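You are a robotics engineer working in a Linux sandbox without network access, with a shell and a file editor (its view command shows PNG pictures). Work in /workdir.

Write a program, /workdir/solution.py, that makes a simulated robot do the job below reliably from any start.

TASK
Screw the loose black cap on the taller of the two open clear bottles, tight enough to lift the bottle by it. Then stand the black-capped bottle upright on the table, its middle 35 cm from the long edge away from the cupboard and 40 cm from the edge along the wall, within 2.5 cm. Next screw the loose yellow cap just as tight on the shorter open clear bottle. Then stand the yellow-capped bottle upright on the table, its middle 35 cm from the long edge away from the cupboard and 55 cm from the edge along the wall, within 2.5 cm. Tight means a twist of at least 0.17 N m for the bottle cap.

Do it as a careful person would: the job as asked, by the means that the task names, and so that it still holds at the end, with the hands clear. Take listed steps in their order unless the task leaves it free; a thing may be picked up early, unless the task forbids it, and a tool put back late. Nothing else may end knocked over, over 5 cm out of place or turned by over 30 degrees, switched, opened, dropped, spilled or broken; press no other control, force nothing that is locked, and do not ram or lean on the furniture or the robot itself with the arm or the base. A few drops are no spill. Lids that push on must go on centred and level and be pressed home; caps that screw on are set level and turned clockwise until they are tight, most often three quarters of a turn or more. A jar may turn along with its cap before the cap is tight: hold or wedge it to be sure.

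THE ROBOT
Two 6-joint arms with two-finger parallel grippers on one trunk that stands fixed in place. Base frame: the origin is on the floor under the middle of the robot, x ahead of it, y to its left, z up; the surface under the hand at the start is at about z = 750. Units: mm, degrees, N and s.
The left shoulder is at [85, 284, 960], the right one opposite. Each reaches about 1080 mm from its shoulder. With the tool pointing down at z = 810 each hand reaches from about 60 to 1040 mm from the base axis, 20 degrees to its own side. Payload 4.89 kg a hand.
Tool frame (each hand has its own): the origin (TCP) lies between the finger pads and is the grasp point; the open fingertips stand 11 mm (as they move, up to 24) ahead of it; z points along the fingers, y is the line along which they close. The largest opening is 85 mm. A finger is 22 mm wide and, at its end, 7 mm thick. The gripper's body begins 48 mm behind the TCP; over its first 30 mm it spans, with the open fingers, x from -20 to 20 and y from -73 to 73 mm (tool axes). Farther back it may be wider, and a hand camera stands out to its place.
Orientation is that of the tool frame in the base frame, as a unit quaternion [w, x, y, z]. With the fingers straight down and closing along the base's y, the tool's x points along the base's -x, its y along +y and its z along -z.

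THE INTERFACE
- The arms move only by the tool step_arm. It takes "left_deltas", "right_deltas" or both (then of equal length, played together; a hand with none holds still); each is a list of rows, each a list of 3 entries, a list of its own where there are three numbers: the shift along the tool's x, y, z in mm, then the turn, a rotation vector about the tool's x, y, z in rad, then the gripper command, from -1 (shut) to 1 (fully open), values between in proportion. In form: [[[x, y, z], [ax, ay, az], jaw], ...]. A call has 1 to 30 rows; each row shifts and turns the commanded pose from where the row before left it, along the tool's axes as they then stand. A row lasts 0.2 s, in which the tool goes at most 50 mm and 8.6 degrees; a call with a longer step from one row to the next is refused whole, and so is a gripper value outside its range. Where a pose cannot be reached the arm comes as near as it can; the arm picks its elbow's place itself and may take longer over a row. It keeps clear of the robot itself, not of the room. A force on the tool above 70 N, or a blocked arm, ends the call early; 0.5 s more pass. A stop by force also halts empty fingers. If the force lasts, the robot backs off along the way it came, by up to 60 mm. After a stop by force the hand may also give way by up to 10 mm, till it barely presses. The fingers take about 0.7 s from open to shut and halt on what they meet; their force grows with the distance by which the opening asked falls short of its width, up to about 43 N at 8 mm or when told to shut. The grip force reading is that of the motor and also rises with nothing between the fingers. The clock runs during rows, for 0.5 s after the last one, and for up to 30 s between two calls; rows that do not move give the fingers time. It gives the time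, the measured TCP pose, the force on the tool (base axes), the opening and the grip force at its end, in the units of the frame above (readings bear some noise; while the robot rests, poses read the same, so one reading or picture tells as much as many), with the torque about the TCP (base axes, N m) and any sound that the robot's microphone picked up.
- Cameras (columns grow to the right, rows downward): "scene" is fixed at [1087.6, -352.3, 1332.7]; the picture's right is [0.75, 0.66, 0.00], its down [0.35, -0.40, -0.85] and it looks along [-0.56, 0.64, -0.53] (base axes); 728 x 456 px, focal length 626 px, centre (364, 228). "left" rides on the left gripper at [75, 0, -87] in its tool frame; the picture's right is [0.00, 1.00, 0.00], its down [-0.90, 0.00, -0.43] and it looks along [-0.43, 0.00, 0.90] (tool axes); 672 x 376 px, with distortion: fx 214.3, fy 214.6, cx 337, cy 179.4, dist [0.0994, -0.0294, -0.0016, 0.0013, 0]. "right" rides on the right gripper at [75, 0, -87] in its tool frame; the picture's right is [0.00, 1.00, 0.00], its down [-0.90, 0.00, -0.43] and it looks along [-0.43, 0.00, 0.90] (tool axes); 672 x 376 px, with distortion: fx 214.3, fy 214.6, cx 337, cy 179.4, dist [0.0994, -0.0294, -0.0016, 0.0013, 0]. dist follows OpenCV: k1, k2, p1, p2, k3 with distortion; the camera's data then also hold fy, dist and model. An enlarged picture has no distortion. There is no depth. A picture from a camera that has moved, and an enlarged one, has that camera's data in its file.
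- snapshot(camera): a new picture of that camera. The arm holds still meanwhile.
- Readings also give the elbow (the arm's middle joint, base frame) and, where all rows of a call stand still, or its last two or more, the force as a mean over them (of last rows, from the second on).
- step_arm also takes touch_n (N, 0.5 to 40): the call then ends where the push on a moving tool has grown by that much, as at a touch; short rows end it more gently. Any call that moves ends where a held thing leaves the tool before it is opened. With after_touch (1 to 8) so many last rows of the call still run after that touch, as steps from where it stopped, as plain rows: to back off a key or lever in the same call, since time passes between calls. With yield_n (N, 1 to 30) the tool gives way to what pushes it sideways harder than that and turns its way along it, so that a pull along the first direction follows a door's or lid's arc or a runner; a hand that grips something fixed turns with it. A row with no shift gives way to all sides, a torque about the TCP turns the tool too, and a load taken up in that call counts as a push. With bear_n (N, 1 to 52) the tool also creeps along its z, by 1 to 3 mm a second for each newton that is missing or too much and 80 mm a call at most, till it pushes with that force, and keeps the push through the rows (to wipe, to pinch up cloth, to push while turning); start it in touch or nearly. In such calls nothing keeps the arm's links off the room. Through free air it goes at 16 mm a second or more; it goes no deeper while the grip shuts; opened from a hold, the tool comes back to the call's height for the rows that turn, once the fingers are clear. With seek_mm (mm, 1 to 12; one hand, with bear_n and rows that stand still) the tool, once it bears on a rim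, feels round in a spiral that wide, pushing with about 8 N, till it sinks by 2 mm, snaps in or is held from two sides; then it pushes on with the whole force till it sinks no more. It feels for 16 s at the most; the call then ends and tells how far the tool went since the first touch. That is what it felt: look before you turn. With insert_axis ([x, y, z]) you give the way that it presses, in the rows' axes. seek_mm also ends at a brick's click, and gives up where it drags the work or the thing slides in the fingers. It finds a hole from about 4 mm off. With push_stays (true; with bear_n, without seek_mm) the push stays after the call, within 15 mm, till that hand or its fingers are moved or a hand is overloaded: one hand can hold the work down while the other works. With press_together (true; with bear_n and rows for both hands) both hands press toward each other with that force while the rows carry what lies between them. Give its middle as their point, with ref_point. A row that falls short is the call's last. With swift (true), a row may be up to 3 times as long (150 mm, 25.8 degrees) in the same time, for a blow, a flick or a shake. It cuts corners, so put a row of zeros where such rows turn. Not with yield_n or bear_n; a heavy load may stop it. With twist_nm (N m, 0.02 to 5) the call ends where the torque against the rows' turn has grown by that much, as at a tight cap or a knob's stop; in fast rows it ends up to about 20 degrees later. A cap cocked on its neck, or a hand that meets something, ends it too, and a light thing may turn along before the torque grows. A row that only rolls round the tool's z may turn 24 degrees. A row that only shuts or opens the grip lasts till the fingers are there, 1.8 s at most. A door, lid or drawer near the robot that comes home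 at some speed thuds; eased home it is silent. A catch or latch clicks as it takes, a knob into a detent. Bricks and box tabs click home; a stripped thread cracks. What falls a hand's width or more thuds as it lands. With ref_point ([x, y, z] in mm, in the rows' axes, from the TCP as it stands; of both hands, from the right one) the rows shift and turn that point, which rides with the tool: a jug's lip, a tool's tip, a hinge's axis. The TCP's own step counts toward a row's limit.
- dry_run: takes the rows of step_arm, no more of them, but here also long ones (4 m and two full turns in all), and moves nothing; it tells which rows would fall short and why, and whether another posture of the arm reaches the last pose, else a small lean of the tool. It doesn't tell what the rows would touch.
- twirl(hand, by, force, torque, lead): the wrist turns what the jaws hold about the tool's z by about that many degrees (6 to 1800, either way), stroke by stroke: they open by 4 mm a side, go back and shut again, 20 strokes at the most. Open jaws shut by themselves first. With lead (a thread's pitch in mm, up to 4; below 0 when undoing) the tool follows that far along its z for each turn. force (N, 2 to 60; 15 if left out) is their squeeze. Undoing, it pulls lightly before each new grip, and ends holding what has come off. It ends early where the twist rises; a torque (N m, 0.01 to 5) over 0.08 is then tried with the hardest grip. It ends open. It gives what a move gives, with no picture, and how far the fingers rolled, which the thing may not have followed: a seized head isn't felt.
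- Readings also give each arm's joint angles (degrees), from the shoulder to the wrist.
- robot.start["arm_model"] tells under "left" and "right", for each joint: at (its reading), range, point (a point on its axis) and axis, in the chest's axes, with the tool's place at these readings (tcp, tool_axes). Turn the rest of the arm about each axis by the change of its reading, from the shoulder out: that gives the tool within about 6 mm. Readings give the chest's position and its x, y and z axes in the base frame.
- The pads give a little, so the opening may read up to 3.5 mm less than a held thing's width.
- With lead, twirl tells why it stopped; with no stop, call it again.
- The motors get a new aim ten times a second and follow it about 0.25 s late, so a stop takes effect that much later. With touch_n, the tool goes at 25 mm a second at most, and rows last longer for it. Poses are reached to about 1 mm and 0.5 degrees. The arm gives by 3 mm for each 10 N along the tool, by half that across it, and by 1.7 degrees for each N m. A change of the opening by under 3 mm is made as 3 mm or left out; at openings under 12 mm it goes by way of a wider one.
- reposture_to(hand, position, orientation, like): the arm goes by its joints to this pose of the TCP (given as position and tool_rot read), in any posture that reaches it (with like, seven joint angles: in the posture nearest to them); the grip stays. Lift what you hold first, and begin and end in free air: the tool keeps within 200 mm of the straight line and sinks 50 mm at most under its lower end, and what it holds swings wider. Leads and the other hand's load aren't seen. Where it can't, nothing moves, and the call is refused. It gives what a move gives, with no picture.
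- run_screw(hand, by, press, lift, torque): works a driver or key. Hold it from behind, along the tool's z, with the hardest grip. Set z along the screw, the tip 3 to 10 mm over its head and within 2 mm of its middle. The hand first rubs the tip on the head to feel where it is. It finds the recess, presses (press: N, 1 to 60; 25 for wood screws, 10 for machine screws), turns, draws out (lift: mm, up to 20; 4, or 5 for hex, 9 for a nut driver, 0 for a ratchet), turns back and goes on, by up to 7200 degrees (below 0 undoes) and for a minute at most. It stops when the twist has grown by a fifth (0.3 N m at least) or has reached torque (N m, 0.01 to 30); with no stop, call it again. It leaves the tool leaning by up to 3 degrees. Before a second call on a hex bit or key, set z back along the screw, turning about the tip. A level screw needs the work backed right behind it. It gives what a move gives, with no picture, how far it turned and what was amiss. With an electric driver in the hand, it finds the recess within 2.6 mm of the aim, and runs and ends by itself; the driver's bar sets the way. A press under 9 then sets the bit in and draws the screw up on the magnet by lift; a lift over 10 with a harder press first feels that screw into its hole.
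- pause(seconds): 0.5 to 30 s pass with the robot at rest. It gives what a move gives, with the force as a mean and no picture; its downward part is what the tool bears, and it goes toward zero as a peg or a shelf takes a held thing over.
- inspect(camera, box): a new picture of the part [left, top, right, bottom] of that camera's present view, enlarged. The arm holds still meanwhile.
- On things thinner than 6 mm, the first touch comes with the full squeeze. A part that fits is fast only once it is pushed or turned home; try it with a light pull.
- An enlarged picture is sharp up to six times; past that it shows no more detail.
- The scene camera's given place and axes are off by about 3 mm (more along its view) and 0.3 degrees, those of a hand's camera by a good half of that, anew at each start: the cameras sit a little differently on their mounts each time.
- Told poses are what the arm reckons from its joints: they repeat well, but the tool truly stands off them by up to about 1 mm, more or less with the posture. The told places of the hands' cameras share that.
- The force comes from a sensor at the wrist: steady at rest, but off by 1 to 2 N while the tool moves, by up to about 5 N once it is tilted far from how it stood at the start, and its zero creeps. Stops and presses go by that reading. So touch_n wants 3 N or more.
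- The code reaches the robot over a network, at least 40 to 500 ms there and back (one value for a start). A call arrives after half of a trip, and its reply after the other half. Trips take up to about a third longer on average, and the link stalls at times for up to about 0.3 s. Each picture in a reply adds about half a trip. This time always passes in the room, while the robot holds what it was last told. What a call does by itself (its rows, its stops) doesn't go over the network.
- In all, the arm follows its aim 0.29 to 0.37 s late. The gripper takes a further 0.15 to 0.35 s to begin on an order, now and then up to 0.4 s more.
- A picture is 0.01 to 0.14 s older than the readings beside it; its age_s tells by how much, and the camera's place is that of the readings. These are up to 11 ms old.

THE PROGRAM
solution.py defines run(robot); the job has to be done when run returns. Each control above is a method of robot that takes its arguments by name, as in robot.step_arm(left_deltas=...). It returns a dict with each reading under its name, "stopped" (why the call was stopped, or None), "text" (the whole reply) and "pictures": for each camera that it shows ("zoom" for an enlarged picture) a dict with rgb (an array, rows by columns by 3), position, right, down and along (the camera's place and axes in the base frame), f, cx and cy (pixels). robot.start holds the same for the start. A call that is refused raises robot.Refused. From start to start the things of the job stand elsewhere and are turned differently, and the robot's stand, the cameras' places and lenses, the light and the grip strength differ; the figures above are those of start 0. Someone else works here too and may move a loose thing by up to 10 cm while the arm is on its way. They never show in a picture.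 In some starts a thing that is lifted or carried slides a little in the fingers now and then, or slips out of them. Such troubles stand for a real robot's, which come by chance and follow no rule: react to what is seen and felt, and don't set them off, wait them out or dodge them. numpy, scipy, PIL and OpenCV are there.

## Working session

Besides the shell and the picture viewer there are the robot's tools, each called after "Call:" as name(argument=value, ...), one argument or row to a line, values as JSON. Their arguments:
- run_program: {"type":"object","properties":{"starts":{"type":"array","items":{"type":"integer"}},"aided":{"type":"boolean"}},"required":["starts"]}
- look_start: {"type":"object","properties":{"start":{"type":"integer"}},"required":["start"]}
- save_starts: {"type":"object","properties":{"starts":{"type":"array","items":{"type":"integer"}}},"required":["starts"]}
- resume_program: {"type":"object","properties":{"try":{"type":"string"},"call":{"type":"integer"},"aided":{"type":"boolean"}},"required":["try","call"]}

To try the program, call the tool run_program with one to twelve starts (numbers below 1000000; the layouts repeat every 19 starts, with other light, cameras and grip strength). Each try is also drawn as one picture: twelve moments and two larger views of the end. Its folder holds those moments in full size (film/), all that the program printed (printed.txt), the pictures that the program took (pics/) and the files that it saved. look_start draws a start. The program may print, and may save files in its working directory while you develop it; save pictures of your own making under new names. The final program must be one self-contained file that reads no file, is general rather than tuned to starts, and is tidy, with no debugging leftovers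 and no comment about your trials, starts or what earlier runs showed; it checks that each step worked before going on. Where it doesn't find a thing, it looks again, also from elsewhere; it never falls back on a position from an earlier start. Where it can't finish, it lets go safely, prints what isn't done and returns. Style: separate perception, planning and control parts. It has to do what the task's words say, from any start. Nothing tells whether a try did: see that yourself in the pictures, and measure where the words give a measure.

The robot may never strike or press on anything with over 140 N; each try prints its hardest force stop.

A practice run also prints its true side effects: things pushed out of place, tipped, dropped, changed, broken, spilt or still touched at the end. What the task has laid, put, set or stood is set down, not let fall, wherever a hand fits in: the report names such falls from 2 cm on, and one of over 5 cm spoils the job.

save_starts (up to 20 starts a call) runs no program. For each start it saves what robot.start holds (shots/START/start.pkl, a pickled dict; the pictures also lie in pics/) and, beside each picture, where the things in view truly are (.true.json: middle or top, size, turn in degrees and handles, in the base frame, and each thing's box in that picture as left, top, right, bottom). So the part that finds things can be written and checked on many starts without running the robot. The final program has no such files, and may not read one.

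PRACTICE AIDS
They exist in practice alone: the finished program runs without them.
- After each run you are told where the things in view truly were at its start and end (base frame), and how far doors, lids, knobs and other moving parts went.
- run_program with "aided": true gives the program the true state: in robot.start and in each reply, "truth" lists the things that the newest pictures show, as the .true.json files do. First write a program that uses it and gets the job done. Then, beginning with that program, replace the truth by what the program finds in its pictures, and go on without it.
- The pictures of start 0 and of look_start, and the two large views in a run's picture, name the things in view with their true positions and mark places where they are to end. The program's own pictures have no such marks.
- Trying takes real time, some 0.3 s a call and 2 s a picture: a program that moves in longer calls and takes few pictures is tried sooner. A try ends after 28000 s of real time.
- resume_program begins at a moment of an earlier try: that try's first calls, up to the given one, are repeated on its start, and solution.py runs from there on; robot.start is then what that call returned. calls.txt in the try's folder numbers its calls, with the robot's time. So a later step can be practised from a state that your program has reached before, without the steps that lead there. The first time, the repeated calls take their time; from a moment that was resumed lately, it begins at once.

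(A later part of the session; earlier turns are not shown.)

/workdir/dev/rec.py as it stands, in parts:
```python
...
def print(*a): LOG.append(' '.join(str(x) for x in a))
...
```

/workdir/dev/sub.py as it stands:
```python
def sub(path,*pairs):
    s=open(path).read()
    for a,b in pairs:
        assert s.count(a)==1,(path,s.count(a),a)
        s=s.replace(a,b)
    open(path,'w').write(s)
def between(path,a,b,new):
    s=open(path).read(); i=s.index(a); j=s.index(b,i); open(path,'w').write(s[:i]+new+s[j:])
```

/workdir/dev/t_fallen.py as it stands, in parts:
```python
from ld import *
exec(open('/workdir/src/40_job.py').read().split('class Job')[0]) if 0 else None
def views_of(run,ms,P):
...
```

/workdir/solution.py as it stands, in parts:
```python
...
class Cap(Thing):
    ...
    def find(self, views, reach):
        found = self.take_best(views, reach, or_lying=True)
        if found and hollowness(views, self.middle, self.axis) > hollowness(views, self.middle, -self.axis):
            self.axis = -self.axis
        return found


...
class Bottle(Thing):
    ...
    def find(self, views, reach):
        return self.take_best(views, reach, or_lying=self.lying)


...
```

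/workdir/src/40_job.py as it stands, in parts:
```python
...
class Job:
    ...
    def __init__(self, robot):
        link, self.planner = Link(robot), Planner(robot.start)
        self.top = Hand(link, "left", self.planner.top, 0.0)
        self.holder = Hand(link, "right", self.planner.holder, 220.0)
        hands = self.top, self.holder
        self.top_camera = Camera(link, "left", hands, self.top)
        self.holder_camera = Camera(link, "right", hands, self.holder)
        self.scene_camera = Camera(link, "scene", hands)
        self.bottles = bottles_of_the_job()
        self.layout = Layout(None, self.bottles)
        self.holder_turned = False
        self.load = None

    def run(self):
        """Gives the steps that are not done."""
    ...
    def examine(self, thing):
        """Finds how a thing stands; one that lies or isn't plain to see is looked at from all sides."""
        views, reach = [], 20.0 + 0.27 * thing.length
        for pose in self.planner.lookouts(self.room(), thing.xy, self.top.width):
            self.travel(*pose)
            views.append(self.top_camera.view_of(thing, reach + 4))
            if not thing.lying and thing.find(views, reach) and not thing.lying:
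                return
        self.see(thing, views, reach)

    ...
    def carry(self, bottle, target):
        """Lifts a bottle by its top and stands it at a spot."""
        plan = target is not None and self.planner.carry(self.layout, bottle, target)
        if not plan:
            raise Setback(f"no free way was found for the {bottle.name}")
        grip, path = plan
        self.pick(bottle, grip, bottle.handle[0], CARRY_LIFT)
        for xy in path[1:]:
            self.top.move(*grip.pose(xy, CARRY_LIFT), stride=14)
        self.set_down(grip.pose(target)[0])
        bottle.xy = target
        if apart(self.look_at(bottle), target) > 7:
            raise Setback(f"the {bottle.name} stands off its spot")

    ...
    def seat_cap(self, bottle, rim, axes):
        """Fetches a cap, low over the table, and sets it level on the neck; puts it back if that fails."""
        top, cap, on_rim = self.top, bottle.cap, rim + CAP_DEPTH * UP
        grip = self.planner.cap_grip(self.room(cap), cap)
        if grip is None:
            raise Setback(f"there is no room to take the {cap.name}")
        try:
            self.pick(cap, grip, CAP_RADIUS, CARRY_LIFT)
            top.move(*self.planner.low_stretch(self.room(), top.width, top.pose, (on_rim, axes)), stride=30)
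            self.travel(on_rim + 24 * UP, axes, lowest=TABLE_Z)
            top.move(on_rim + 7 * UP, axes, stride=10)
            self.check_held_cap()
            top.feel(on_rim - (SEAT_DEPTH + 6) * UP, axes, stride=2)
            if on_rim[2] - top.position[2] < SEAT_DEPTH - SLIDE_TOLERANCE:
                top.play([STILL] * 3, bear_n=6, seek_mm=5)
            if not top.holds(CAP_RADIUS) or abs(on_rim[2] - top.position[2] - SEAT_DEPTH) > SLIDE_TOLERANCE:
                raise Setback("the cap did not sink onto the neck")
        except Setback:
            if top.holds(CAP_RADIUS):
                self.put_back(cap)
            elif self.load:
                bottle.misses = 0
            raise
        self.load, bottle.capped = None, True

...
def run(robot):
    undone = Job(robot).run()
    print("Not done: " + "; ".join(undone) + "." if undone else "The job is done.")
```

```bash
cd /workdir && cat src/20_plan.py
```

```text
# --------------------------------------------------------------------------------------
# Planning
# --------------------------------------------------------------------------------------

HOLD_DIP = 20.0             # keeps the holding hand's body off the table
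HOLD_BACK = 55.0            # where the holding hand comes down, short of the bottle
HOLD_RISE = 150.0
STROKE = 80.0               # the turning fingers stay clear of the holding hand's camera
HOVER = 100.0               # the left hand looks from this far above a grip
TRAVEL_HEIGHT = TABLE_Z + 140.0
CLEARANCE = 20.0
ASIDE = 130.0               # a thing that is in the way is put this far off
CARRY_LIFT = 16.0
TIP_HEIGHT = 3.0            # the fingertips end this far short of the table and of a cap's open end
# The hand's lean as it takes a thing and as it lets go, and the part of its length that it grips off its middle.
RIGHTING_WAYS = [(45, -45, 0), (-45, 45, 0), (0, 0, 0), (45, 45, 0), (-45, -45, 0), (0, 0, 0.28), (0, 0, -0.28)]
LINK_RADIUS = 70.0
SIDE_POSTURE = (5.0, 45.0, 0.0, 100.0, 35.0, -50.0, -15.0)


class Arm:
    """The kinematics of one arm, from the robot's own model of it."""

    def __init__(self, start, side):
        model = start["arm_model"][side]
        chest = np.array(start["chest position"], float)
        self.rest = np.array(model["at"], float)
        self.limits = np.array(model["range"], float)
        self.points = np.array(model["point"], float) + chest
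        self.axes = np.array(model["axis"], float)
        self.tcp = np.array(model["tcp"], float) + chest
        self.tool = np.array(model["tool_axes"], float).T
        self.base = self.points[0]

    def forward(self, angles):
        """The TCP, the tool's axes, and the points and axes of the joints at these angles."""
        turns = Rotation.from_rotvec(self.axes * np.radians(angles - self.rest)[:, None]).as_matrix()
        rotation, shift, points, axes = np.eye(3), np.zeros(3), [], []
        for point, axis, turn in zip(self.points, self.axes, turns):
            points.append(rotation @ point + shift)
            axes.append(rotation @ axis)
            shift = shift + rotation @ (point - turn @ point)
            rotation = rotation @ turn
        return rotation @ self.tcp + shift, rotation @ self.tool, np.array(points), np.array(axes)

    def links(self, angles):
        """The outline of the forearm and the wrist, as rows of x, y, z, radius."""
        points = self.forward(angles)[2]
        return np.insert(spread(points[3:6], 60.0), 3, LINK_RADIUS, axis=1)

    def solve(self, position, axes, near):
        """Joint angles for a pose, in the posture of `near`; None if it is no easy pose."""
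        angles = np.array(near, float)
        for _ in range(40):
            tcp, tool, points, hinges = self.forward(angles)
            error = np.r_[position - tcp, 300.0 * Rotation.from_matrix(axes @ tool.T).as_rotvec()]
            if np.linalg.norm(error) < 0.5:
                inside = (angles > self.limits[:, 0] + 8) & (angles < self.limits[:, 1] - 8)
                wrist = angles[5] * np.sign(near[5])
                easy = np.delete(inside, 2).all() and angles[3] > 26 and 28 < wrist < 152
                return angles if easy else None
            jacobian = np.hstack([np.cross(hinges, tcp - points), 300.0 * hinges]).T
            step = np.degrees(jacobian.T @ np.linalg.solve(jacobian @ jacobian.T + 25 * np.eye(6), error))
            angles += step * min(1.0, 20.0 / np.abs(step).max())
        return None

    def solve_down(self, position, axes):
        """The same for a pose with the fingers about downward."""
        near = self.rest.copy()
        near[6] += self.axes[6, 2] * (bearing(axes)[0] - bearing(self.tool)[0])
        return self.solve(position, axes, near)


def bearing(axes, middle=0.0):
    """The heading, within half a turn of `middle`, and the lean of tool axes whose y is level."""
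    heading = middle + wrapped(heading_of(axes[:, 1]) - 90 - middle)
    return np.array([heading, np.degrees(np.arctan2(axes[:, 2] @ direction(heading), -axes[2, 2]))])


def poses_between(start, end, stride, middle=0.0):
    """The (position, axes) poses of a straight move; the wrist never winds half a turn from `middle`."""
    first, last = (np.r_[position, bearing(axes, middle)] for position, axes in (start, end))
    way = last - first
    count = int(max(np.linalg.norm(way[:3]) / stride, np.linalg.norm(way[3:]) / 7.5)) + 1
    return [start] + [(row[:3], top_axes(*row[3:])) for row in np.linspace(first, last, count + 1)[1:]]


def spread(path, pitch=12.0):
    """Close points along a polyline."""
    return np.vstack([np.linspace(a, b, int(np.linalg.norm(b - a) / pitch) + 2) for a, b in zip(path, path[1:])])


def fingertip(opening):
    """How far the fingertips stand ahead of the TCP; each swings on a 57 mm link."""
    return np.sqrt(57.0 ** 2 - ((opening - 12.6) / 2) ** 2) - 33.0


CAP_DEPTH = TIP_HEIGHT + fingertip(2 * CAP_RADIUS)      # from the TCP to a held cap's open end


def hand_spheres(position, axes, opening):
    """A hand's outline, as rows of x, y, z, radius."""
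    tip, half = fingertip(opening), opening / 2
    spheres = [(0, 0, z, 41) for z in (-125, -150, -175, -200)] + [(0, 0, -245, 66)]
    spheres += [(0, y, z, 21) for y in (-24, 0, 24) for z in (-70, -95)]
    spheres += [(-43, y, z, 13) for y in (-8, 8) for z in (-97, -115)]
    spheres += [(80, 0, -104, 22), (55, 0, -118, 14)]
    for side in (-1, 1):
        spheres += [(x, side * (half + 5), tip - z, 7) for x in (-5, 5) for z in (6, 16, 26, 36)]
        knuckle, elbow = np.array([half + 17, tip - 52]), np.array([55 + opening / 10, -78])
        spheres += [(0, side * y, z, 16) for y, z in np.linspace(knuckle, elbow, 4)]
    spheres = np.array(spheres, float)
    return np.column_stack([position + spheres[:, :3] @ axes.T, spheres[:, 3]])


@dataclass
class Room:
    """What a hand must keep off: the table's wall, clutter, columns (x, y, radius, height) and spheres."""
    table: Table
    clutter: cKDTree
    columns: list
    spheres: np.ndarray

    @classmethod
    def of(cls, layout, but=(), spheres=np.zeros((0, 4))):
        columns = [column for thing in layout.things(but) for column in thing.columns()]
        return cls(layout.table, layout.clutter, columns, spheres)

    def gaps(self, spheres, shifts=np.zeros(3)):
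        """The smallest gap to these spheres, for each of their shifts."""
        centres, radii = spheres[None, :, :3] + np.atleast_2d(shifts)[:, None], spheres[:, 3]
        distance = np.minimum(self.clutter.query(centres, distance_upper_bound=130)[0], 130) - 4
        distance = np.minimum(distance, self.table.distances(centres)[..., 1])
        for x, y, radius, height in self.columns:
            beside = np.maximum(np.hypot(centres[..., 0] - x, centres[..., 1] - y) - radius, 0)
            distance = np.minimum(distance, np.hypot(beside, np.maximum(centres[..., 2] - TABLE_Z - height, 0)))
        others = np.linalg.norm(centres[:, :, None] - self.spheres[:, :3], axis=3) - self.spheres[:, 3]
        return (np.minimum(distance, others.min(2, initial=np.inf)) - radii).min(1)

    def gap_along(self, spheres, path):
        """The smallest gap while the spheres are shifted along a polyline."""
        return float(self.gaps(spheres, spread(path)).min())


@dataclass
class Grip:
    """A way to take a thing: the tool's axes and the TCP, counted from the thing's foot."""
    axes: np.ndarray
    offset: np.ndarray
    opening: float

    def pose(self, xy, lift=0.0):
        return on_table(xy, lift) + self.offset, self.axes

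    def spheres(self, xy):
        return hand_spheres(*self.pose(xy), self.opening)


def grip_from_above(heading, lean, radius=CAP_RADIUS, tip_height=TIP_HEIGHT, beyond=6.0):
    """Takes a round thing with the fingertips at this height; leaning, they reach beyond its middle."""
    axes, slant = top_axes(heading, lean), np.tan(np.radians(lean))
    tips = UP * (tip_height + 6.5 * abs(slant)) + direction(heading) * beyond * slant
    return Grip(axes, tips - fingertip(2 * radius) * axes[:, 2], 2 * radius + 22.0)


def grip_from_side(bottle, heading):
    offset = UP * bottle.hold_height - 6.0 * direction(heading)
    return Grip(side_axes(heading, HOLD_DIP), offset, 2 * bottle.radius + 30.0)


class Planner:
    """Chooses grips, paths and the spots where things are put."""

    def __init__(self, start):
        self.top, self.holder = Arm(start, "left"), Arm(start, "right")

    # The left arm

    def outward(self, xy):
        return heading_of(on_table(xy) - self.top.base)

    def reaches(self, pose):
        return self.top.solve_down(*pose) is not None

    def gap(self, room, pose, opening):
        """The smallest gap to the left arm at a pose; below 0 if that is no easy pose."""
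        angles = self.top.solve_down(*pose)
        if angles is None:
            return min(room.gaps(hand_spheres(*pose, opening))[0], -1.0)
        return room.gaps(np.vstack([hand_spheres(*pose, opening), self.top.links(angles)]))[0]

    def fits(self, room, grip, xy, least=4.0):
        """Whether the left hand can come down to a grip with this much room."""
        return (room.gap_along(grip.spheres(xy), [0 * UP, HOVER * UP]) > least
                and all(self.gap(room, grip.pose(xy, lift), grip.opening) > least for lift in (0, HOVER)))

    def crossing_height(self, room, opening, start, end, lowest, clearance):
        """The lowest height from which the left arm goes clear of all things between two poses."""
        gaps = {}
        for height in np.arange(max(lowest, min(start[0][2], end[0][2])), TABLE_Z + 400, 15):
            ends = [(raised(position, height), axes) for position, axes in (start, end)]
            gaps[height] = min(self.gap(room, pose, opening) for pose in poses_between(*ends, 25.0))
            if gaps[height] > clearance:
                break
        return max(gaps, key=lambda height: gaps[height] - 0.02 * height)

    def low_stretch(self, room, opening, start, end):
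        """The last pose that the left hand reaches on its way toward `end` without rising."""
        poses = poses_between(start, (np.r_[end[0][:2], start[0][2]], end[1]), 15.0)
        wanted = min(self.gap(room, start, opening), CLEARANCE + 5)
        return list(takewhile(lambda pose: self.gap(room, pose, opening) >= wanted, poses))[-1]

    def grips_from_above(self, room, places, leans=(0,), **shape):
        """The grips that reach all these places and are clear at them, the best first."""
        ranked = []
        for lean, heading in product(leans, range(-120, 121, 15)):
            grip = grip_from_above(heading, lean, **shape)
            gap = min(room.gap_along(grip.spheres(xy), [0 * UP, HOVER * UP]) for xy in places)
            cost = lean - 2 * min(gap, 30) + 0.05 * abs(heading - self.outward(places[-1]))
            ranked.append((cost, len(ranked), grip))
        return (grip for _, _, grip in sorted(ranked) if all(self.fits(room, grip, xy) for xy in places))

    # Caps and fallen bottles

    def lookouts(self, room, xy, opening):
        """Poses from which the left camera sees a thing on the table aslant, from up to three sides."""
        for turn, back, lean in (0, 90, 10), (-115, 50, 0), (115, 50, 0):
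            heading = self.outward(xy) + turn
            pose = on_table(xy, 150) - back * direction(heading), top_axes(heading, lean)
            if self.gap(room, pose, opening) > 10:
                yield pose

    def cap_grip(self, room, cap):
        """A grip on an upright cap along its axis, or None."""
        return next(self.grips_from_above(room, [cap.xy]), None)

    def tipping_place(self, room, xy, shunned=()):
        """The nearest roomy spot off the shunned places, and a heading at which the hand can lean both ways there."""
        for spot, turn in product(room.table.spots(30.0, nearest=[xy]), (90, -90, 0)):
            heading, beyond = self.outward(spot) + turn, spot + 25 * direction(self.outward(spot))[:2]
            grips = [grip_from_above(heading, lean) for lean in (45, -45, 0)]
            if (all(apart(spot, place) > ASIDE for place in shunned)
                    and all(self.fits(room, grip, spot, 35.0) and self.fits(room, grip, beyond) for grip in grips)):
                return spot, heading
        return None

    def righting(self, room, thing, shunned=()):
        """Puts a thing at a roomy spot and, if the hand can lean where it is, a quarter turn nearer to upright.

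        Gives the grip, the hand's pose when it lets go and the thing as it then stands; or None.
        """
        place = self.tipping_place(room, thing.xy, shunned)
        if place is None:
            return None
        spot, final = place
        headings = heading_of(thing.axis) + np.array([0, 180]) if thing.lying else final + np.arange(0, 360, 15)
        headings = sorted(wrapped(headings), key=lambda heading: abs(heading - final))
        beyond = 0.1 * thing.length if thing.lying else 6.0
        for skew, (before, after, off_middle), heading in product((0, 22, -22), RIGHTING_WAYS, headings):
            grip = grip_from_above(heading + skew, before, thing.radius, beyond=beyond)
            grip.offset += off_middle * thing.length * direction(heading)
            turn = top_axes(final, after) @ grip.axes.T
            moved = replace(thing, xy=spot, axis=turn @ thing.axis)
            if moved.axis[2] > thing.axis[2] - 0.5 and self.fits(room, grip, thing.xy, 3.0):
                return grip, (moved.middle + turn @ (grip.pose(thing.xy)[0] - thing.middle), turn @ grip.axes), moved
        return None

    # Standing bottles

    def carry(self, layout, bottle, target):
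        """A grip on a bottle's top and a path for its foot, low over the table; or None."""
        room, ends = Room.of(layout, but=[bottle]), np.array([[*bottle.xy, 0.0], [*target, 0.0]])
        body = [(*on_table((0, 0), z), bottle.radius + 2) for z in np.arange(CARRY_LIFT, bottle.length, 12)]
        vias = layout.table.spots(40.0, nearest=[bottle.xy, target])[:80]
        paths = [ends] + [np.insert(ends, 1, [*via, 0.0], axis=0) for via in vias]
        radius, height = bottle.handle
        shape = dict(radius=max(radius, CAP_RADIUS), tip_height=height)
        for grip in self.grips_from_above(room, [bottle.xy, target], (0, 10, 20, 30), **shape):
            spheres = np.vstack([body, grip.spheres((0, 0))])
            at_ends = room.gaps(spheres, ends)
            for path in paths if at_ends[1] > 2 else []:
                shifts = spread(path)
                wanted = (at_ends - 2 + 0.1 * np.linalg.norm(shifts[:, None] - ends, axis=2)).min(1)
                clear = (room.gaps(spheres, shifts) >= wanted.clip(max=CLEARANCE)).all()
                if clear and self.reaches(grip.pose(path[1])):
                    return grip, path[:, :2]
        return None

    def hold(self, layout, bottle, xy):
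        """The heading from which a bottle at xy can be held and capped, or None."""
        room = Room.of(layout, but=[bottle])
        for heading in heading_of(on_table(xy) - self.holder.base) + np.array([10, 0, 20, -10, 30, -20]):
            grip, back = grip_from_side(bottle, heading), -HOLD_BACK * direction(heading)
            way_in = [back + HOLD_RISE * UP, back, 0 * UP]
            if room.gap_along(grip.spheres(xy), way_in) < 15:
                continue
            postures = [self.holder.solve(grip.pose(xy)[0] + shift, grip.axes, SIDE_POSTURE) for shift in way_in]
            turning = [grip_from_above(heading + part * STROKE, 0, tip_height=bottle.length - 10)
                       for part in (-0.5, 0, 0.5)]
            if (all(angles is not None for angles in postures)
                    and all(self.gap(room, turn.pose(xy, lift), turn.opening) > 12
                            for turn, lift in product(turning, (0, 70)))
                    and self.can_fetch_cap(layout, bottle, xy, [grip.spheres(xy), self.holder.links(postures[-1])])):
                return float(heading)
        return None

    def can_fetch_cap(self, layout, bottle, xy, holder):
        """Whether the left hand gets at a bottle's cap while the right arm, with these spheres, holds it at xy."""
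        if bottle.capped:
            return True
        room = Room.of(layout, [bottle, bottle.cap], np.vstack(holder))
        grip = self.cap_grip(replace(room, columns=room.columns + replace(bottle, xy=xy).columns()), bottle.cap)
        arm_alone = replace(room, clutter=cKDTree(np.zeros((0, 3))), columns=[])
        return grip is not None and self.fits(arm_alone, grip, bottle.cap.xy, CLEARANCE + 5)

    def free_spots(self, layout, bottle):
        """Roomy spots off the bottles' final places, the least detour for this bottle first."""
        room, table = Room.of(layout, but=[bottle]), layout.table
        for spot in table.spots(30.0, nearest=[bottle.xy, bottle.xy, table.place(bottle.place)]):
            if (apart(spot, bottle.xy) > 30 and room.gaps(np.array([[*on_table(spot), bottle.radius]]))[0] > 50
                    and all(apart(spot, table.place(other.place)) > (50 if other is bottle else 100)
                            for other in layout.bottles)):
                yield spot

    def spot_to_cap(self, layout, bottle):
        """The nearest spot where a bottle can be held and capped, or None."""
        for spot in self.free_spots(layout, bottle):
            around = [spot, *(spot + 10 * direction([0, 120, 240])[:, :2])]
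            if all(self.hold(layout, bottle, xy) is not None for xy in around) and self.carry(layout, bottle, spot):
                return spot
        return None

    def spot_aside(self, layout, bottle, xy):
        """The nearest spot where a bottle is well away from xy, or None."""
        spots = (spot for spot in self.free_spots(layout, bottle) if apart(spot, xy) > ASIDE)
        return next((spot for spot in spots if self.carry(layout, bottle, spot)), None)
```

```bash
cd /workdir && PYTHONPATH=dev python3 - <<'E'
from sub import *
sub('src/40_job.py',
 ("        self.load = None\n\n    def run(self):", "        self.load = None        # the thing that the left hand has taken off the table\n\n    def run(self):"),
 ("            if not thing.lying and thing.find(views, reach) and not thing.lying:\n                return\n",
  "            found = not thing.lying and thing.find(views, reach)\n            if found and not thing.lying:\n                return\n"),
 ('"""Lifts a bottle by its top and stands it at a spot."""', '"""Lifts a bottle by its top, stands it at a spot and sees that it is there."""'),
 ("            elif self.load:\n                bottle.misses = 0\n", "            elif self.load:\n                bottle.misses = 0       # a lost cap is no reason to move the bottle\n"),
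)
E
./mk.sh && awk 'length>120' solution.py | wc -l && grep -n "truth\|open(\|pickle\|imwrite\|savez" solution.py; cp -r src dev/src_v5; md5sum solution.py
```

```text
1506 solution.py
0
2a1894d11d2487886c3a89903eeeacfc  solution.py
```

Call:
run_program(
  starts=[1140,2281,3422,4563,5704,6845,7986,9127,10268,11409],
  aided=false,
)

```text
start 1140: the program ran to its end; ended at 588 s after 386 calls; force stops 0; side effects: none; picture: runs/017_start1140/film.png
truly, at the start (base frame, mm): large travel bottle middle [853.0, 219.0, 803.0], turned 122.0 degrees; table top top [1000.0, 25.0, 750.0], turned 0.0 degrees; small travel bottle middle [712.0, 3.0, 785.0], turned -39.0 degrees; bottle cap middle [650.0, 280.0, 758.0], turned 0.0 degrees; bottle cap middle [650.0, 110.0, 758.0], turned 0.0 degrees; jar lid middle [890.0, -150.0, 779.0], turned 0.0 degrees; bottle cap middle [900.0, -280.0, 831.0], turned -85.0 degrees; travel jar middle [890.0, -150.0, 766.0], turned 0.0 degrees; medium travel bottle middle [900.0, -280.0, 793.0], turned -85.0 degrees
truly, at the end (base frame, mm): large travel bottle middle [885.0, 247.0, 803.0], turned 122.0 degrees; table top top [1000.0, 25.0, 750.0], turned 0.0 degrees; small travel bottle middle [884.0, 95.0, 785.0], turned -39.0 degrees; bottle cap middle [884.0, 95.0, 816.0], turned 113.0 degrees; bottle cap middle [900.0, -280.0, 831.0], turned -85.0 degrees; medium travel bottle middle [900.0, -280.0, 793.0], turned -85.0 degrees; bottle cap middle [885.0, 247.0, 851.0], turned 91.0 degrees; jar lid middle [890.0, -150.0, 779.0], turned 0.0 degrees; travel jar middle [890.0, -150.0, 766.0], turned 0.0 degrees; kitchen scale tare button middle [854.0, -515.0, 769.0], slid to -0.0 (shut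 0.0, open 2.0)
truly, parts that move: kitchen scale tare button slides from 0 (shut) to 2 (open) mm: -0 at the start, -0 to -0 on the way, -0 at the end; white spray button slides from 0 (shut) to 5 (open) mm: -0 at the start, -0 to -0 on the way, -0 at the end; blue spray button slides from 0 (shut) to 5 (open) mm: -0 at the start, -0 to -0 on the way, -0 at the end
The black cap is tight.
The taller bottle stands at its place.
The yellow cap is tight.
The shorter bottle stands at its place.
The job is done.

start 2281: the program ran to its end; ended at 679 s after 377 calls; force stops 0; side effects: none; picture: runs/017_start2281/film.png
truly, at the start (base frame, mm): large travel bottle middle [754.0, 178.0, 803.0], turned -127.0 degrees; table top top [950.0, -25.0, 750.0], turned 0.0 degrees; small travel bottle middle [803.0, -40.0, 785.0], turned -16.0 degrees; bottle cap middle [600.0, 60.0, 758.0], turned 0.0 degrees; bottle cap middle [600.0, 230.0, 758.0], turned 0.0 degrees; jar lid middle [840.0, -200.0, 779.0], turned 0.0 degrees; travel jar middle [840.0, -200.0, 766.0], turned 0.0 degrees; bottle cap middle [850.0, -330.0, 831.0], turned -85.0 degrees; medium travel bottle middle [850.0, -330.0, 793.0], turned -85.0 degrees
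truly, at the end (base frame, mm): large travel bottle middle [835.0, 201.0, 803.0], turned -126.0 degrees; table top top [950.0, -25.0, 750.0], turned 0.0 degrees; small travel bottle middle [833.0, 52.0, 785.0], turned -15.0 degrees; bottle cap middle [833.0, 52.0, 816.0], turned 107.0 degrees; bottle cap middle [850.0, -330.0, 831.0], turned -85.0 degrees; bottle cap middle [835.0, 201.0, 851.0], turned 106.0 degrees; jar lid middle [840.0, -200.0, 779.0], turned 0.0 degrees; medium travel bottle middle [850.0, -330.0, 793.0], turned -85.0 degrees; travel jar middle [840.0, -200.0, 766.0], turned 0.0 degrees; bottle cap middle [940.0, -335.0, 831.0], turned -95.0 degrees; kitchen scale tare button middle [804.0, -565.0, 769.0], slid to -0.0 (shut 0.0, open 2.0); medium travel bottle middle [940.0, -335.0, 793.0], turned -95.0 degrees
truly, parts that move: kitchen scale tare button slides from 0 (shut) to 2 (open) mm: -0 at the start, -0 to -0 on the way, -0 at the end; white spray button slides from 0 (shut) to 5 (open) mm: -0 at the start, -0 to -0 on the way, -0 at the end; blue spray button slides from 0 (shut) to 5 (open) mm: -0 at the start, -0 to -0 on the way, -0 at the end
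The black cap is tight.
The taller bottle stands at its place.
The yellow cap is tight.
The shorter bottle stands at its place.
The job is done.

start 3422: the program ran to its end; ended at 708 s after 388 calls; force stops 0; side effects: none; picture: runs/017_start3422/film.png
truly, at the start (base frame, mm): large travel bottle middle [694.0, 219.0, 803.0], turned -116.0 degrees; table top top [1000.0, 25.0, 750.0], turned 0.0 degrees; small travel bottle middle [724.0, -21.0, 785.0], turned -159.0 degrees; bottle cap middle [650.0, 280.0, 758.0], turned 0.0 degrees; bottle cap middle [650.0, 110.0, 758.0], turned 0.0 degrees; jar lid middle [890.0, -150.0, 779.0], turned 0.0 degrees; bottle cap middle [900.0, -280.0, 831.0], turned -85.0 degrees; travel jar middle [890.0, -150.0, 766.0], turned 0.0 degrees
truly, at the end (base frame, mm): large travel bottle middle [885.0, 246.0, 803.0], turned -119.0 degrees; table top top [1000.0, 25.0, 750.0], turned 0.0 degrees; small travel bottle middle [882.0, 100.0, 785.0], turned -156.0 degrees; bottle cap middle [882.0, 100.0, 816.0], turned 111.0 degrees; bottle cap middle [900.0, -280.0, 831.0], turned -85.0 degrees; medium travel bottle middle [900.0, -280.0, 793.0], turned -85.0 degrees; bottle cap middle [885.0, 246.0, 851.0], turned 91.0 degrees; jar lid middle [890.0, -150.0, 779.0], turned 0.0 degrees; travel jar middle [890.0, -150.0, 766.0], turned 0.0 degrees; kitchen scale tare button middle [854.0, -515.0, 769.0], slid to -0.0 (shut 0.0, open 2.0)
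truly, parts that move: kitchen scale tare button slides from 0 (shut) to 2 (open) mm: -0 at the start, -0 to -0 on the way, -0 at the end; white spray button slides from 0 (shut) to 5 (open) mm: -0 at the start, -0 to -0 on the way, -0 at the end; blue spray button slides from 0 (shut) to 5 (open) mm: -0 at the start, -0 to -0 on the way, -0 at the end
The black cap is tight.
The taller bottle stands at its place.
The yellow cap is tight.
The shorter bottle stands at its place.
The job is done.

start 4563: the program ran to its end; ended at 747 s after 569 calls; force stops 0; side effects: none; picture: runs/017_start4563/film.png
truly, at the start (base frame, mm): large travel bottle middle [701.0, 175.0, 803.0], turned 23.0 degrees; table top top [1000.0, -25.0, 750.0], turned 0.0 degrees; small travel bottle middle [829.0, -73.0, 785.0], turned 151.0 degrees; bottle cap middle [650.0, 230.0, 758.0], turned 0.0 degrees; bottle cap middle [650.0, 60.0, 758.0], turned 0.0 degrees
truly, at the end (base frame, mm): large travel bottle middle [879.0, 198.0, 803.0], turned 21.0 degrees; table top top [1000.0, -25.0, 750.0], turned 0.0 degrees; small travel bottle middle [880.0, 49.0, 785.0], turned 141.0 degrees; bottle cap middle [880.0, 49.0, 816.0], turned 175.0 degrees; bottle cap middle [879.0, 198.0, 851.0], turned 122.0 degrees; jar lid middle [890.0, -200.0, 779.0], turned 0.0 degrees; bottle cap middle [900.0, -330.0, 831.0], turned -85.0 degrees; travel jar middle [890.0, -200.0, 766.0], turned 0.0 degrees; medium travel bottle middle [900.0, -330.0, 793.0], turned -85.0 degrees
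truly, parts that move: white spray button slides from 0 (shut) to 5 (open) mm: -0 at the start, -0 to -0 on the way, -0 at the end; blue spray button slides from 0 (shut) to 5 (open) mm: -0 at the start, -0 to -0 on the way, -0 at the end
The black cap is tight.
The taller bottle stands at its place.
Looking again: the cap has slid in the fingers.
The yellow cap is tight.
The shorter bottle stands at its place.
The job is done.

start 5704: the program ran to its end; ended at 665 s after 410 calls; force stops 0; side effects: none; picture: runs/017_start5704/film.png
truly, at the start (base frame, mm): large travel bottle middle [883.0, 234.0, 803.0], turned 157.0 degrees; table top top [1050.0, 25.0, 750.0], turned 0.0 degrees; small travel bottle middle [877.0, 51.0, 785.0], turned -147.0 degrees; bottle cap middle [700.0, 280.0, 758.0], turned 0.0 degrees; bottle cap middle [700.0, 110.0, 758.0], turned 0.0 degrees
truly, at the end (base frame, mm): large travel bottle middle [934.0, 248.0, 803.0], turned 154.0 degrees; table top top [1050.0, 25.0, 750.0], turned 0.0 degrees; small travel bottle middle [934.0, 98.0, 785.0], turned -150.0 degrees; bottle cap middle [934.0, 98.0, 816.0], turned 110.0 degrees; bottle cap middle [950.0, -280.0, 831.0], turned -85.0 degrees
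truly, parts that move: white spray button slides from 0 (shut) to 5 (open) mm: -0 at the start, -0 to -0 on the way, -0 at the end; blue spray button slides from 0 (shut) to 5 (open) mm: -0 at the start, -0 to -0 on the way, -0 at the end; soap pump slides from 0 (shut) to 11 (open) mm: -0 at the start, -0 to -0 on the way, -0 at the end; pump swivel turns from 0 (shut) to 360 (open) degrees: 0 at the start, 0 to 0 on the way, 0 at the end
The black cap is tight.
The taller bottle stands at its place.
The yellow cap is tight.
The shorter bottle stands at its place.
The job is done.

start 6845: the program ran to its end; ended at 535 s after 391 calls; force stops 0; side effects: none; picture: runs/017_start6845/film.png
truly, at the start (base frame, mm): large travel bottle middle [704.0, 171.0, 803.0], turned -61.0 degrees; table top top [950.0, -25.0, 750.0], turned 0.0 degrees; small travel bottle middle [773.0, -33.0, 785.0], turned -23.0 degrees; bottle cap middle [600.0, 230.0, 758.0], turned 0.0 degrees; bottle cap middle [600.0, 60.0, 758.0], turned 0.0 degrees; jar lid middle [840.0, -200.0, 779.0], turned 0.0 degrees; bottle cap middle [850.0, -330.0, 831.0], turned -85.0 degrees; travel jar middle [840.0, -200.0, 766.0], turned 0.0 degrees; white spray button middle [949.0, 446.0, 859.0], slid to -0.0 (shut 0.0, open 5.0); spray hood middle [949.0, 446.0, 856.0], turned -25.0 degrees; medium travel bottle middle [850.0, -330.0, 793.0], turned -85.0 degrees; spray top middle [949.0, 446.0, 803.0], turned -25.0 degrees
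truly, at the end (base frame, mm): large travel bottle middle [834.0, 205.0, 803.0], turned -60.0 degrees; table top top [950.0, -25.0, 750.0], turned 0.0 degrees; small travel bottle middle [833.0, 57.0, 785.0], turned -24.0 degrees; bottle cap middle [833.0, 57.0, 816.0], turned 107.0 degrees; bottle cap middle [850.0, -330.0, 831.0], turned -85.0 degrees; bottle cap middle [834.0, 205.0, 851.0], turned 104.0 degrees; jar lid middle [840.0, -200.0, 779.0], turned 0.0 degrees; medium travel bottle middle [850.0, -330.0, 793.0], turned -85.0 degrees; travel jar middle [840.0, -200.0, 766.0], turned 0.0 degrees; bottle cap middle [940.0, -335.0, 831.0], turned -95.0 degrees; kitchen scale tare button middle [804.0, -565.0, 769.0], slid to -0.0 (shut 0.0, open 2.0); medium travel bottle middle [940.0, -335.0, 793.0], turned -95.0 degrees
truly, parts that move: white spray button slides from 0 (shut) to 5 (open) mm: -0 at the start, -0 to -0 on the way, -0 at the end; kitchen scale tare button slides from 0 (shut) to 2 (open) mm: -0 at the start, -0 to -0 on the way, -0 at the end; blue spray button slides from 0 (shut) to 5 (open) mm: -0 at the start, -0 to -0 on the way, -0 at the end
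The black cap is tight.
The taller bottle stands at its place.
The yellow cap is tight.
The shorter bottle stands at its place.
The job is done.

start 7986: the program ran to its end; ended at 650 s after 405 calls; force stops 0; side effects: none; picture: runs/017_start7986/film.png
truly, at the start (base frame, mm): large travel bottle middle [754.0, 182.0, 803.0], turned 132.0 degrees; table top top [1000.0, -25.0, 750.0], turned 0.0 degrees; small travel bottle middle [810.0, 1.0, 785.0], turned 111.0 degrees; bottle cap middle [650.0, 230.0, 758.0], turned 0.0 degrees; bottle cap middle [650.0, 60.0, 758.0], turned 0.0 degrees; jar lid middle [890.0, -200.0, 779.0], turned 0.0 degrees; bottle cap middle [900.0, -330.0, 831.0], turned -85.0 degrees; travel jar middle [890.0, -200.0, 766.0], turned 0.0 degrees
truly, at the end (base frame, mm): large travel bottle middle [880.0, 201.0, 803.0], turned 129.0 degrees; table top top [1000.0, -25.0, 750.0], turned 0.0 degrees; small travel bottle middle [881.0, 50.0, 785.0], turned 112.0 degrees; bottle cap middle [881.0, 50.0, 816.0], turned 110.0 degrees; bottle cap middle [900.0, -330.0, 831.0], turned -85.0 degrees; bottle cap middle [880.0, 201.0, 851.0], turned 100.0 degrees; jar lid middle [890.0, -200.0, 779.0], turned 0.0 degrees; medium travel bottle middle [900.0, -330.0, 793.0], turned -85.0 degrees; travel jar middle [890.0, -200.0, 766.0], turned 0.0 degrees
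truly, parts that move: white spray button slides from 0 (shut) to 5 (open) mm: -0 at the start, -0 to -0 on the way, -0 at the end; blue spray button slides from 0 (shut) to 5 (open) mm: -0 at the start, -0 to -0 on the way, -0 at the end
The black cap is tight.
The taller bottle stands at its place.
The yellow cap is tight.
The shorter bottle stands at its place.
The job is done.

start 9127: the program ran to its end; ended at 614 s after 410 calls; force stops 0; side effects: none; picture: runs/017_start9127/film.png
truly, at the start (base frame, mm): large travel bottle middle [771.0, 157.0, 803.0], turned 30.0 degrees; table top top [1000.0, -25.0, 750.0], turned 0.0 degrees; small travel bottle middle [793.0, -16.0, 785.0], turned -172.0 degrees; bottle cap middle [650.0, 60.0, 758.0], turned 0.0 degrees; bottle cap middle [650.0, 230.0, 758.0], turned 0.0 degrees; jar lid middle [890.0, -200.0, 779.0], turned 0.0 degrees; travel jar middle [890.0, -200.0, 766.0], turned 0.0 degrees; bottle cap middle [900.0, -330.0, 831.0], turned -85.0 degrees; white spray button middle [999.0, 446.0, 859.0], slid to -0.0 (shut 0.0, open 5.0)
truly, at the end (base frame, mm): large travel bottle middle [881.0, 205.0, 803.0], turned 28.0 degrees; table top top [1000.0, -25.0, 750.0], turned 0.0 degrees; small travel bottle middle [881.0, 56.0, 785.0], turned -173.0 degrees; bottle cap middle [881.0, 56.0, 816.0], turned 108.0 degrees; bottle cap middle [900.0, -330.0, 831.0], turned -85.0 degrees; bottle cap middle [881.0, 205.0, 851.0], turned 92.0 degrees; jar lid middle [890.0, -200.0, 779.0], turned 0.0 degrees; medium travel bottle middle [900.0, -330.0, 793.0], turned -85.0 degrees; travel jar middle [890.0, -200.0, 766.0], turned 0.0 degrees
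truly, parts that move: white spray button slides from 0 (shut) to 5 (open) mm: -0 at the start, -0 to -0 on the way, -0 at the end; blue spray button slides from 0 (shut) to 5 (open) mm: -0 at the start, -0 to -0 on the way, -0 at the end
The black cap is tight.
The taller bottle stands at its place.
The yellow cap is tight.
The shorter bottle stands at its place.
The job is done.

start 10268: the program ran to its end; ended at 616 s after 404 calls; force stops 0; side effects: none; picture: runs/017_start10268/film.png
truly, at the start (base frame, mm): large travel bottle middle [828.0, 160.0, 803.0], turned 55.0 degrees; table top top [1050.0, -25.0, 750.0], turned 0.0 degrees; small travel bottle middle [789.0, -89.0, 785.0], turned 7.0 degrees; bottle cap middle [700.0, 230.0, 758.0], turned 0.0 degrees; bottle cap middle [700.0, 60.0, 758.0], turned 0.0 degrees
truly, at the end (base frame, mm): large travel bottle middle [932.0, 196.0, 803.0], turned 54.0 degrees; table top top [1050.0, -25.0, 750.0], turned 0.0 degrees; small travel bottle middle [931.0, 47.0, 785.0], turned 6.0 degrees; bottle cap middle [931.0, 47.0, 816.0], turned 106.0 degrees; bottle cap middle [932.0, 196.0, 851.0], turned 112.0 degrees; bottle cap middle [950.0, -330.0, 831.0], turned -85.0 degrees
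truly, parts that move: white spray button slides from 0 (shut) to 5 (open) mm: -0 at the start, -0 to -0 on the way, -0 at the end; blue spray button slides from 0 (shut) to 5 (open) mm: -0 at the start, -0 to -0 on the way, -0 at the end; pump swivel turns from 0 (shut) to 360 (open) degrees: 0 at the start, 0 to 0 on the way, 0 at the end; soap pump slides from 0 (shut) to 11 (open) mm: -0 at the start, -0 to -0 on the way, -0 at the end
The black cap is tight.
The taller bottle stands at its place.
The yellow cap is tight.
The shorter bottle stands at its place.
The job is done.

start 11409: the program ran to its end; ended at 629 s after 391 calls; force stops 0; side effects: none; picture: runs/017_start11409/film.png
truly, at the start (base frame, mm): large travel bottle middle [757.0, 162.0, 803.0], turned 88.0 degrees; table top top [1000.0, 25.0, 750.0], turned 0.0 degrees; small travel bottle middle [805.0, -27.0, 785.0], turned -68.0 degrees; bottle cap middle [650.0, 110.0, 758.0], turned 0.0 degrees; bottle cap middle [650.0, 280.0, 758.0], turned 0.0 degrees; jar lid middle [890.0, -150.0, 779.0], turned 0.0 degrees; travel jar middle [890.0, -150.0, 766.0], turned 0.0 degrees; bottle cap middle [900.0, -280.0, 831.0], turned -85.0 degrees; medium travel bottle middle [900.0, -280.0, 793.0], turned -85.0 degrees
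truly, at the end (base frame, mm): large travel bottle middle [883.0, 249.0, 803.0], turned 90.0 degrees; table top top [1000.0, 25.0, 750.0], turned 0.0 degrees; small travel bottle middle [885.0, 97.0, 785.0], turned -69.0 degrees; bottle cap middle [885.0, 97.0, 816.0], turned 106.0 degrees; bottle cap middle [900.0, -280.0, 831.0], turned -85.0 degrees; medium travel bottle middle [900.0, -280.0, 793.0], turned -85.0 degrees; bottle cap middle [883.0, 249.0, 851.0], turned 103.0 degrees; jar lid middle [890.0, -150.0, 779.0], turned 0.0 degrees; travel jar middle [890.0, -150.0, 766.0], turned 0.0 degrees; kitchen scale tare button middle [854.0, -515.0, 769.0], slid to -0.0 (shut 0.0, open 2.0)
truly, parts that move: kitchen scale tare button slides from 0 (shut) to 2 (open) mm: -0 at the start, -0 to -0 on the way, -0 at the end; white spray button slides from 0 (shut) to 5 (open) mm: -0 at the start, -0 to -0 on the way, -0 at the end; blue spray button slides from 0 (shut) to 5 (open) mm: -0 at the start, -0 to -0 on the way, -0 at the end; pump swivel turns from 0 (shut) to 360 (open) degrees: 0 at the start, 0 to 0 on the way, 0 at the end; soap pump slides from 0 (shut) to 11 (open) mm: -0 at the start, -0 to -0 on the way, -0 at the end
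The black cap is tight.
The taller bottle stands at its place.
The yellow cap is tight.
The shorter bottle stands at its place.
The job is done.
```

```bash
cd /workdir && python3 - <<'E'
import numpy as np
R={1140:((1000,25),(885,247),(884,95)),2281:((950,-25),(835,201),(833,52)),3422:((1000,25),(885,246),(882,100)),
4563:((1000,-25),(879,198),(880,49)),5704:((1050,25),(934,248),(934,98)),6845:((950,-25),(834,205),(833,57)),
7986:((1000,-25),(880,201),(881,50)),9127:((1000,-25),(881,205),(881,56)),10268:((1050,-25),(932,196),(931,47)),11409:((1000,25),(883,249),(885,97))}
for s,(t,a,b) in R.items():
    c=np.array(t)+(-470,625)
    print(s,s%19,round(np.linalg.norm(c+(350,-400)-a),1),round(np.linalg.norm(c+(350,-550)-b),1))
E
ls runs/017_start4563; cat runs/017_start4563/printed.txt; wc -l runs/017_start4563/calls.txt; head -5 runs/017_start4563/calls.txt
```

```text
1140 0 5.8 6.4
2281 1 5.1 3.6
3422 2 6.4 2.0
4563 3 2.2 1.0
5704 4 4.5 4.5
6845 5 6.4 7.6
7986 6 1.0 1.0
9127 7 5.1 6.1
10268 8 4.5 3.2
11409 9 3.2 5.8
calls.txt
film
film.png
pics
printed.txt
solution.py
The black cap is tight.
The taller bottle stands at its place.
Looking again: the cap has slid in the fingers.
The yellow cap is tight.
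The shorter bottle stands at its place.
The job is done.
569 runs/017_start4563/calls.txt
1 1.4 s step_arm
2 4.8 s reposture_to
3 4.8 s snapshot
4 5.0 s snapshot
5 5.1 s snapshot
```

View /workdir/runs/017_start4563/film.png

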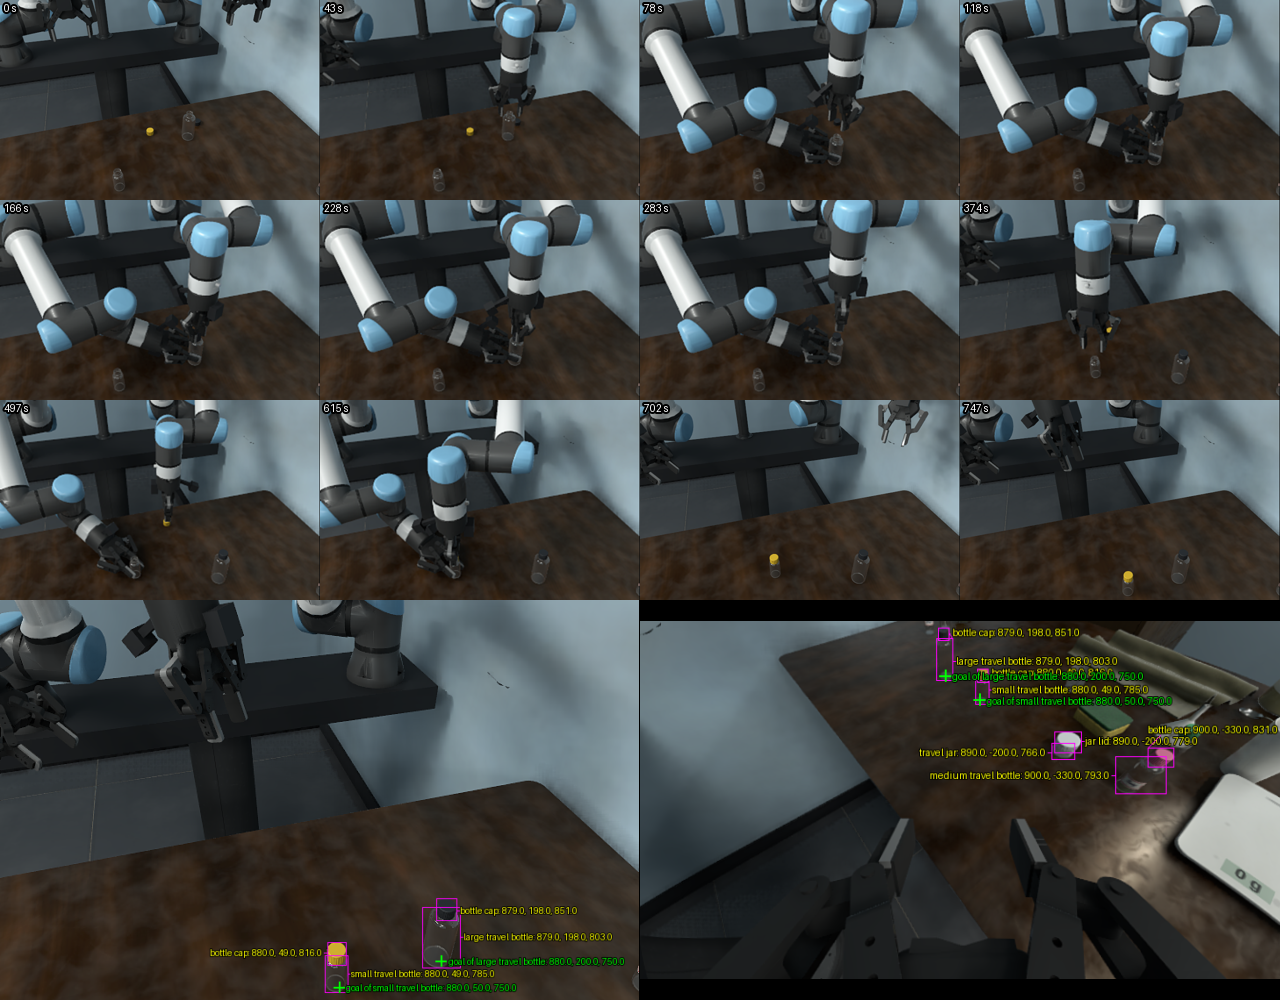

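```bash
cd /workdir && awk '{print $1,$2,$4}' runs/017_start4563/calls.txt | python3 -c "
import sys
rows=[l.split() for l in sys.stdin]
s=''.join({'step_arm':'s','pause':'p','snapshot':'S','inspect':'I','reposture_to':'R'}.get(r[2],'?') for r in rows)
for i in range(0,len(s),100): print(i, rows[i][1], s[i:i+100])
"; echo; awk '{print $1,$2,$4}' runs/017_start7986/calls.txt | python3 -c "
import sys
rows=[l.split() for l in sys.stdin]
s=''.join({'step_arm':'s','pause':'p','snapshot':'S','inspect':'I','reposture_to':'R'}.get(r[2],'?') for r in rows)
for i in range(0,len(s),100): print(i, rows[i][1], s[i:i+100])
"; python3 -c "
print([(n,n%19) for n in [20016+0]])
import random
random.seed(5)
out=[]
for k in list(range(10,19))+[0,3,6]:
    n=random.randrange(1000,50000)*19+k
    out.append(n)
print(out)"
```

```text
0 1.4 sRSSSSIISIISIIsSIIsIsIsIsIsIssIsIssssssssIssIssIsssIsIsssIsIssssssssIsssssppsppsssppsppsssppsppssspp
100 161.9 sppssssppssssppsppsppsppsppsppsppsppsppsppsppsppsppsppsppsppsppsppsppsppsppsppsppsppsppsppsppsppspps
200 265.8 ppsppsppsppsppsssssssssssSIISIISIIsSIIssIsIssssssssIssssSIISIISIIsSIIsIssIsIssssssssIsssIssIssssIsss
300 397.6 IssssIsIsssssssIsssssssssssssssssSIISIISIIsSIIsIssIssIsssssIsssIssssIsIsssssssIsssssppsppsssppsppsss
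400 554.2 sppsppsssppsppssssppssssppsppsppsppsppsppsppsppsppsppsppsppsppsppsppsppsppsppsppsppsppsppsppsppsppsp
500 670.5 psppsppsppsppsssssssssssSIISIISIIsSIIssIsIssssssssIsssssSIISIISIIsSII

0 1.6 sRSSSSIISIISIIsSIIsIsIsIsIsIssIsIssssssssIssIssIsssIsIsssIsIsssssssIssssppsppsssppsppsssppsppsssppsp
100 185.2 psssppssssppsppsppsppsppsppsppsppsppsppsppsppsppsppsppsppsppsssssssssssSIISIISIIsSIIssIsIsssssssssIs
200 330.7 sssSIISIISIIsSIIsIssIssIsssssIsssIssssIsIssssssssIsssssppsppsssppsppsssppsppsssppsppsssppssssppsppsp
300 517.0 psppsppsppsppsppsppsppsppsppsppsppsppsppsppsppsppsssssssssssSIISIISIIsSIIssIsIssssssssIsssssSIISIISI
400 646.0 IsSII
[(20016, 9)]
[794628, 337071, 942659, 465437, 878745, 940306, 830905, 679001, 55118, 598785, 329102, 827095]
```

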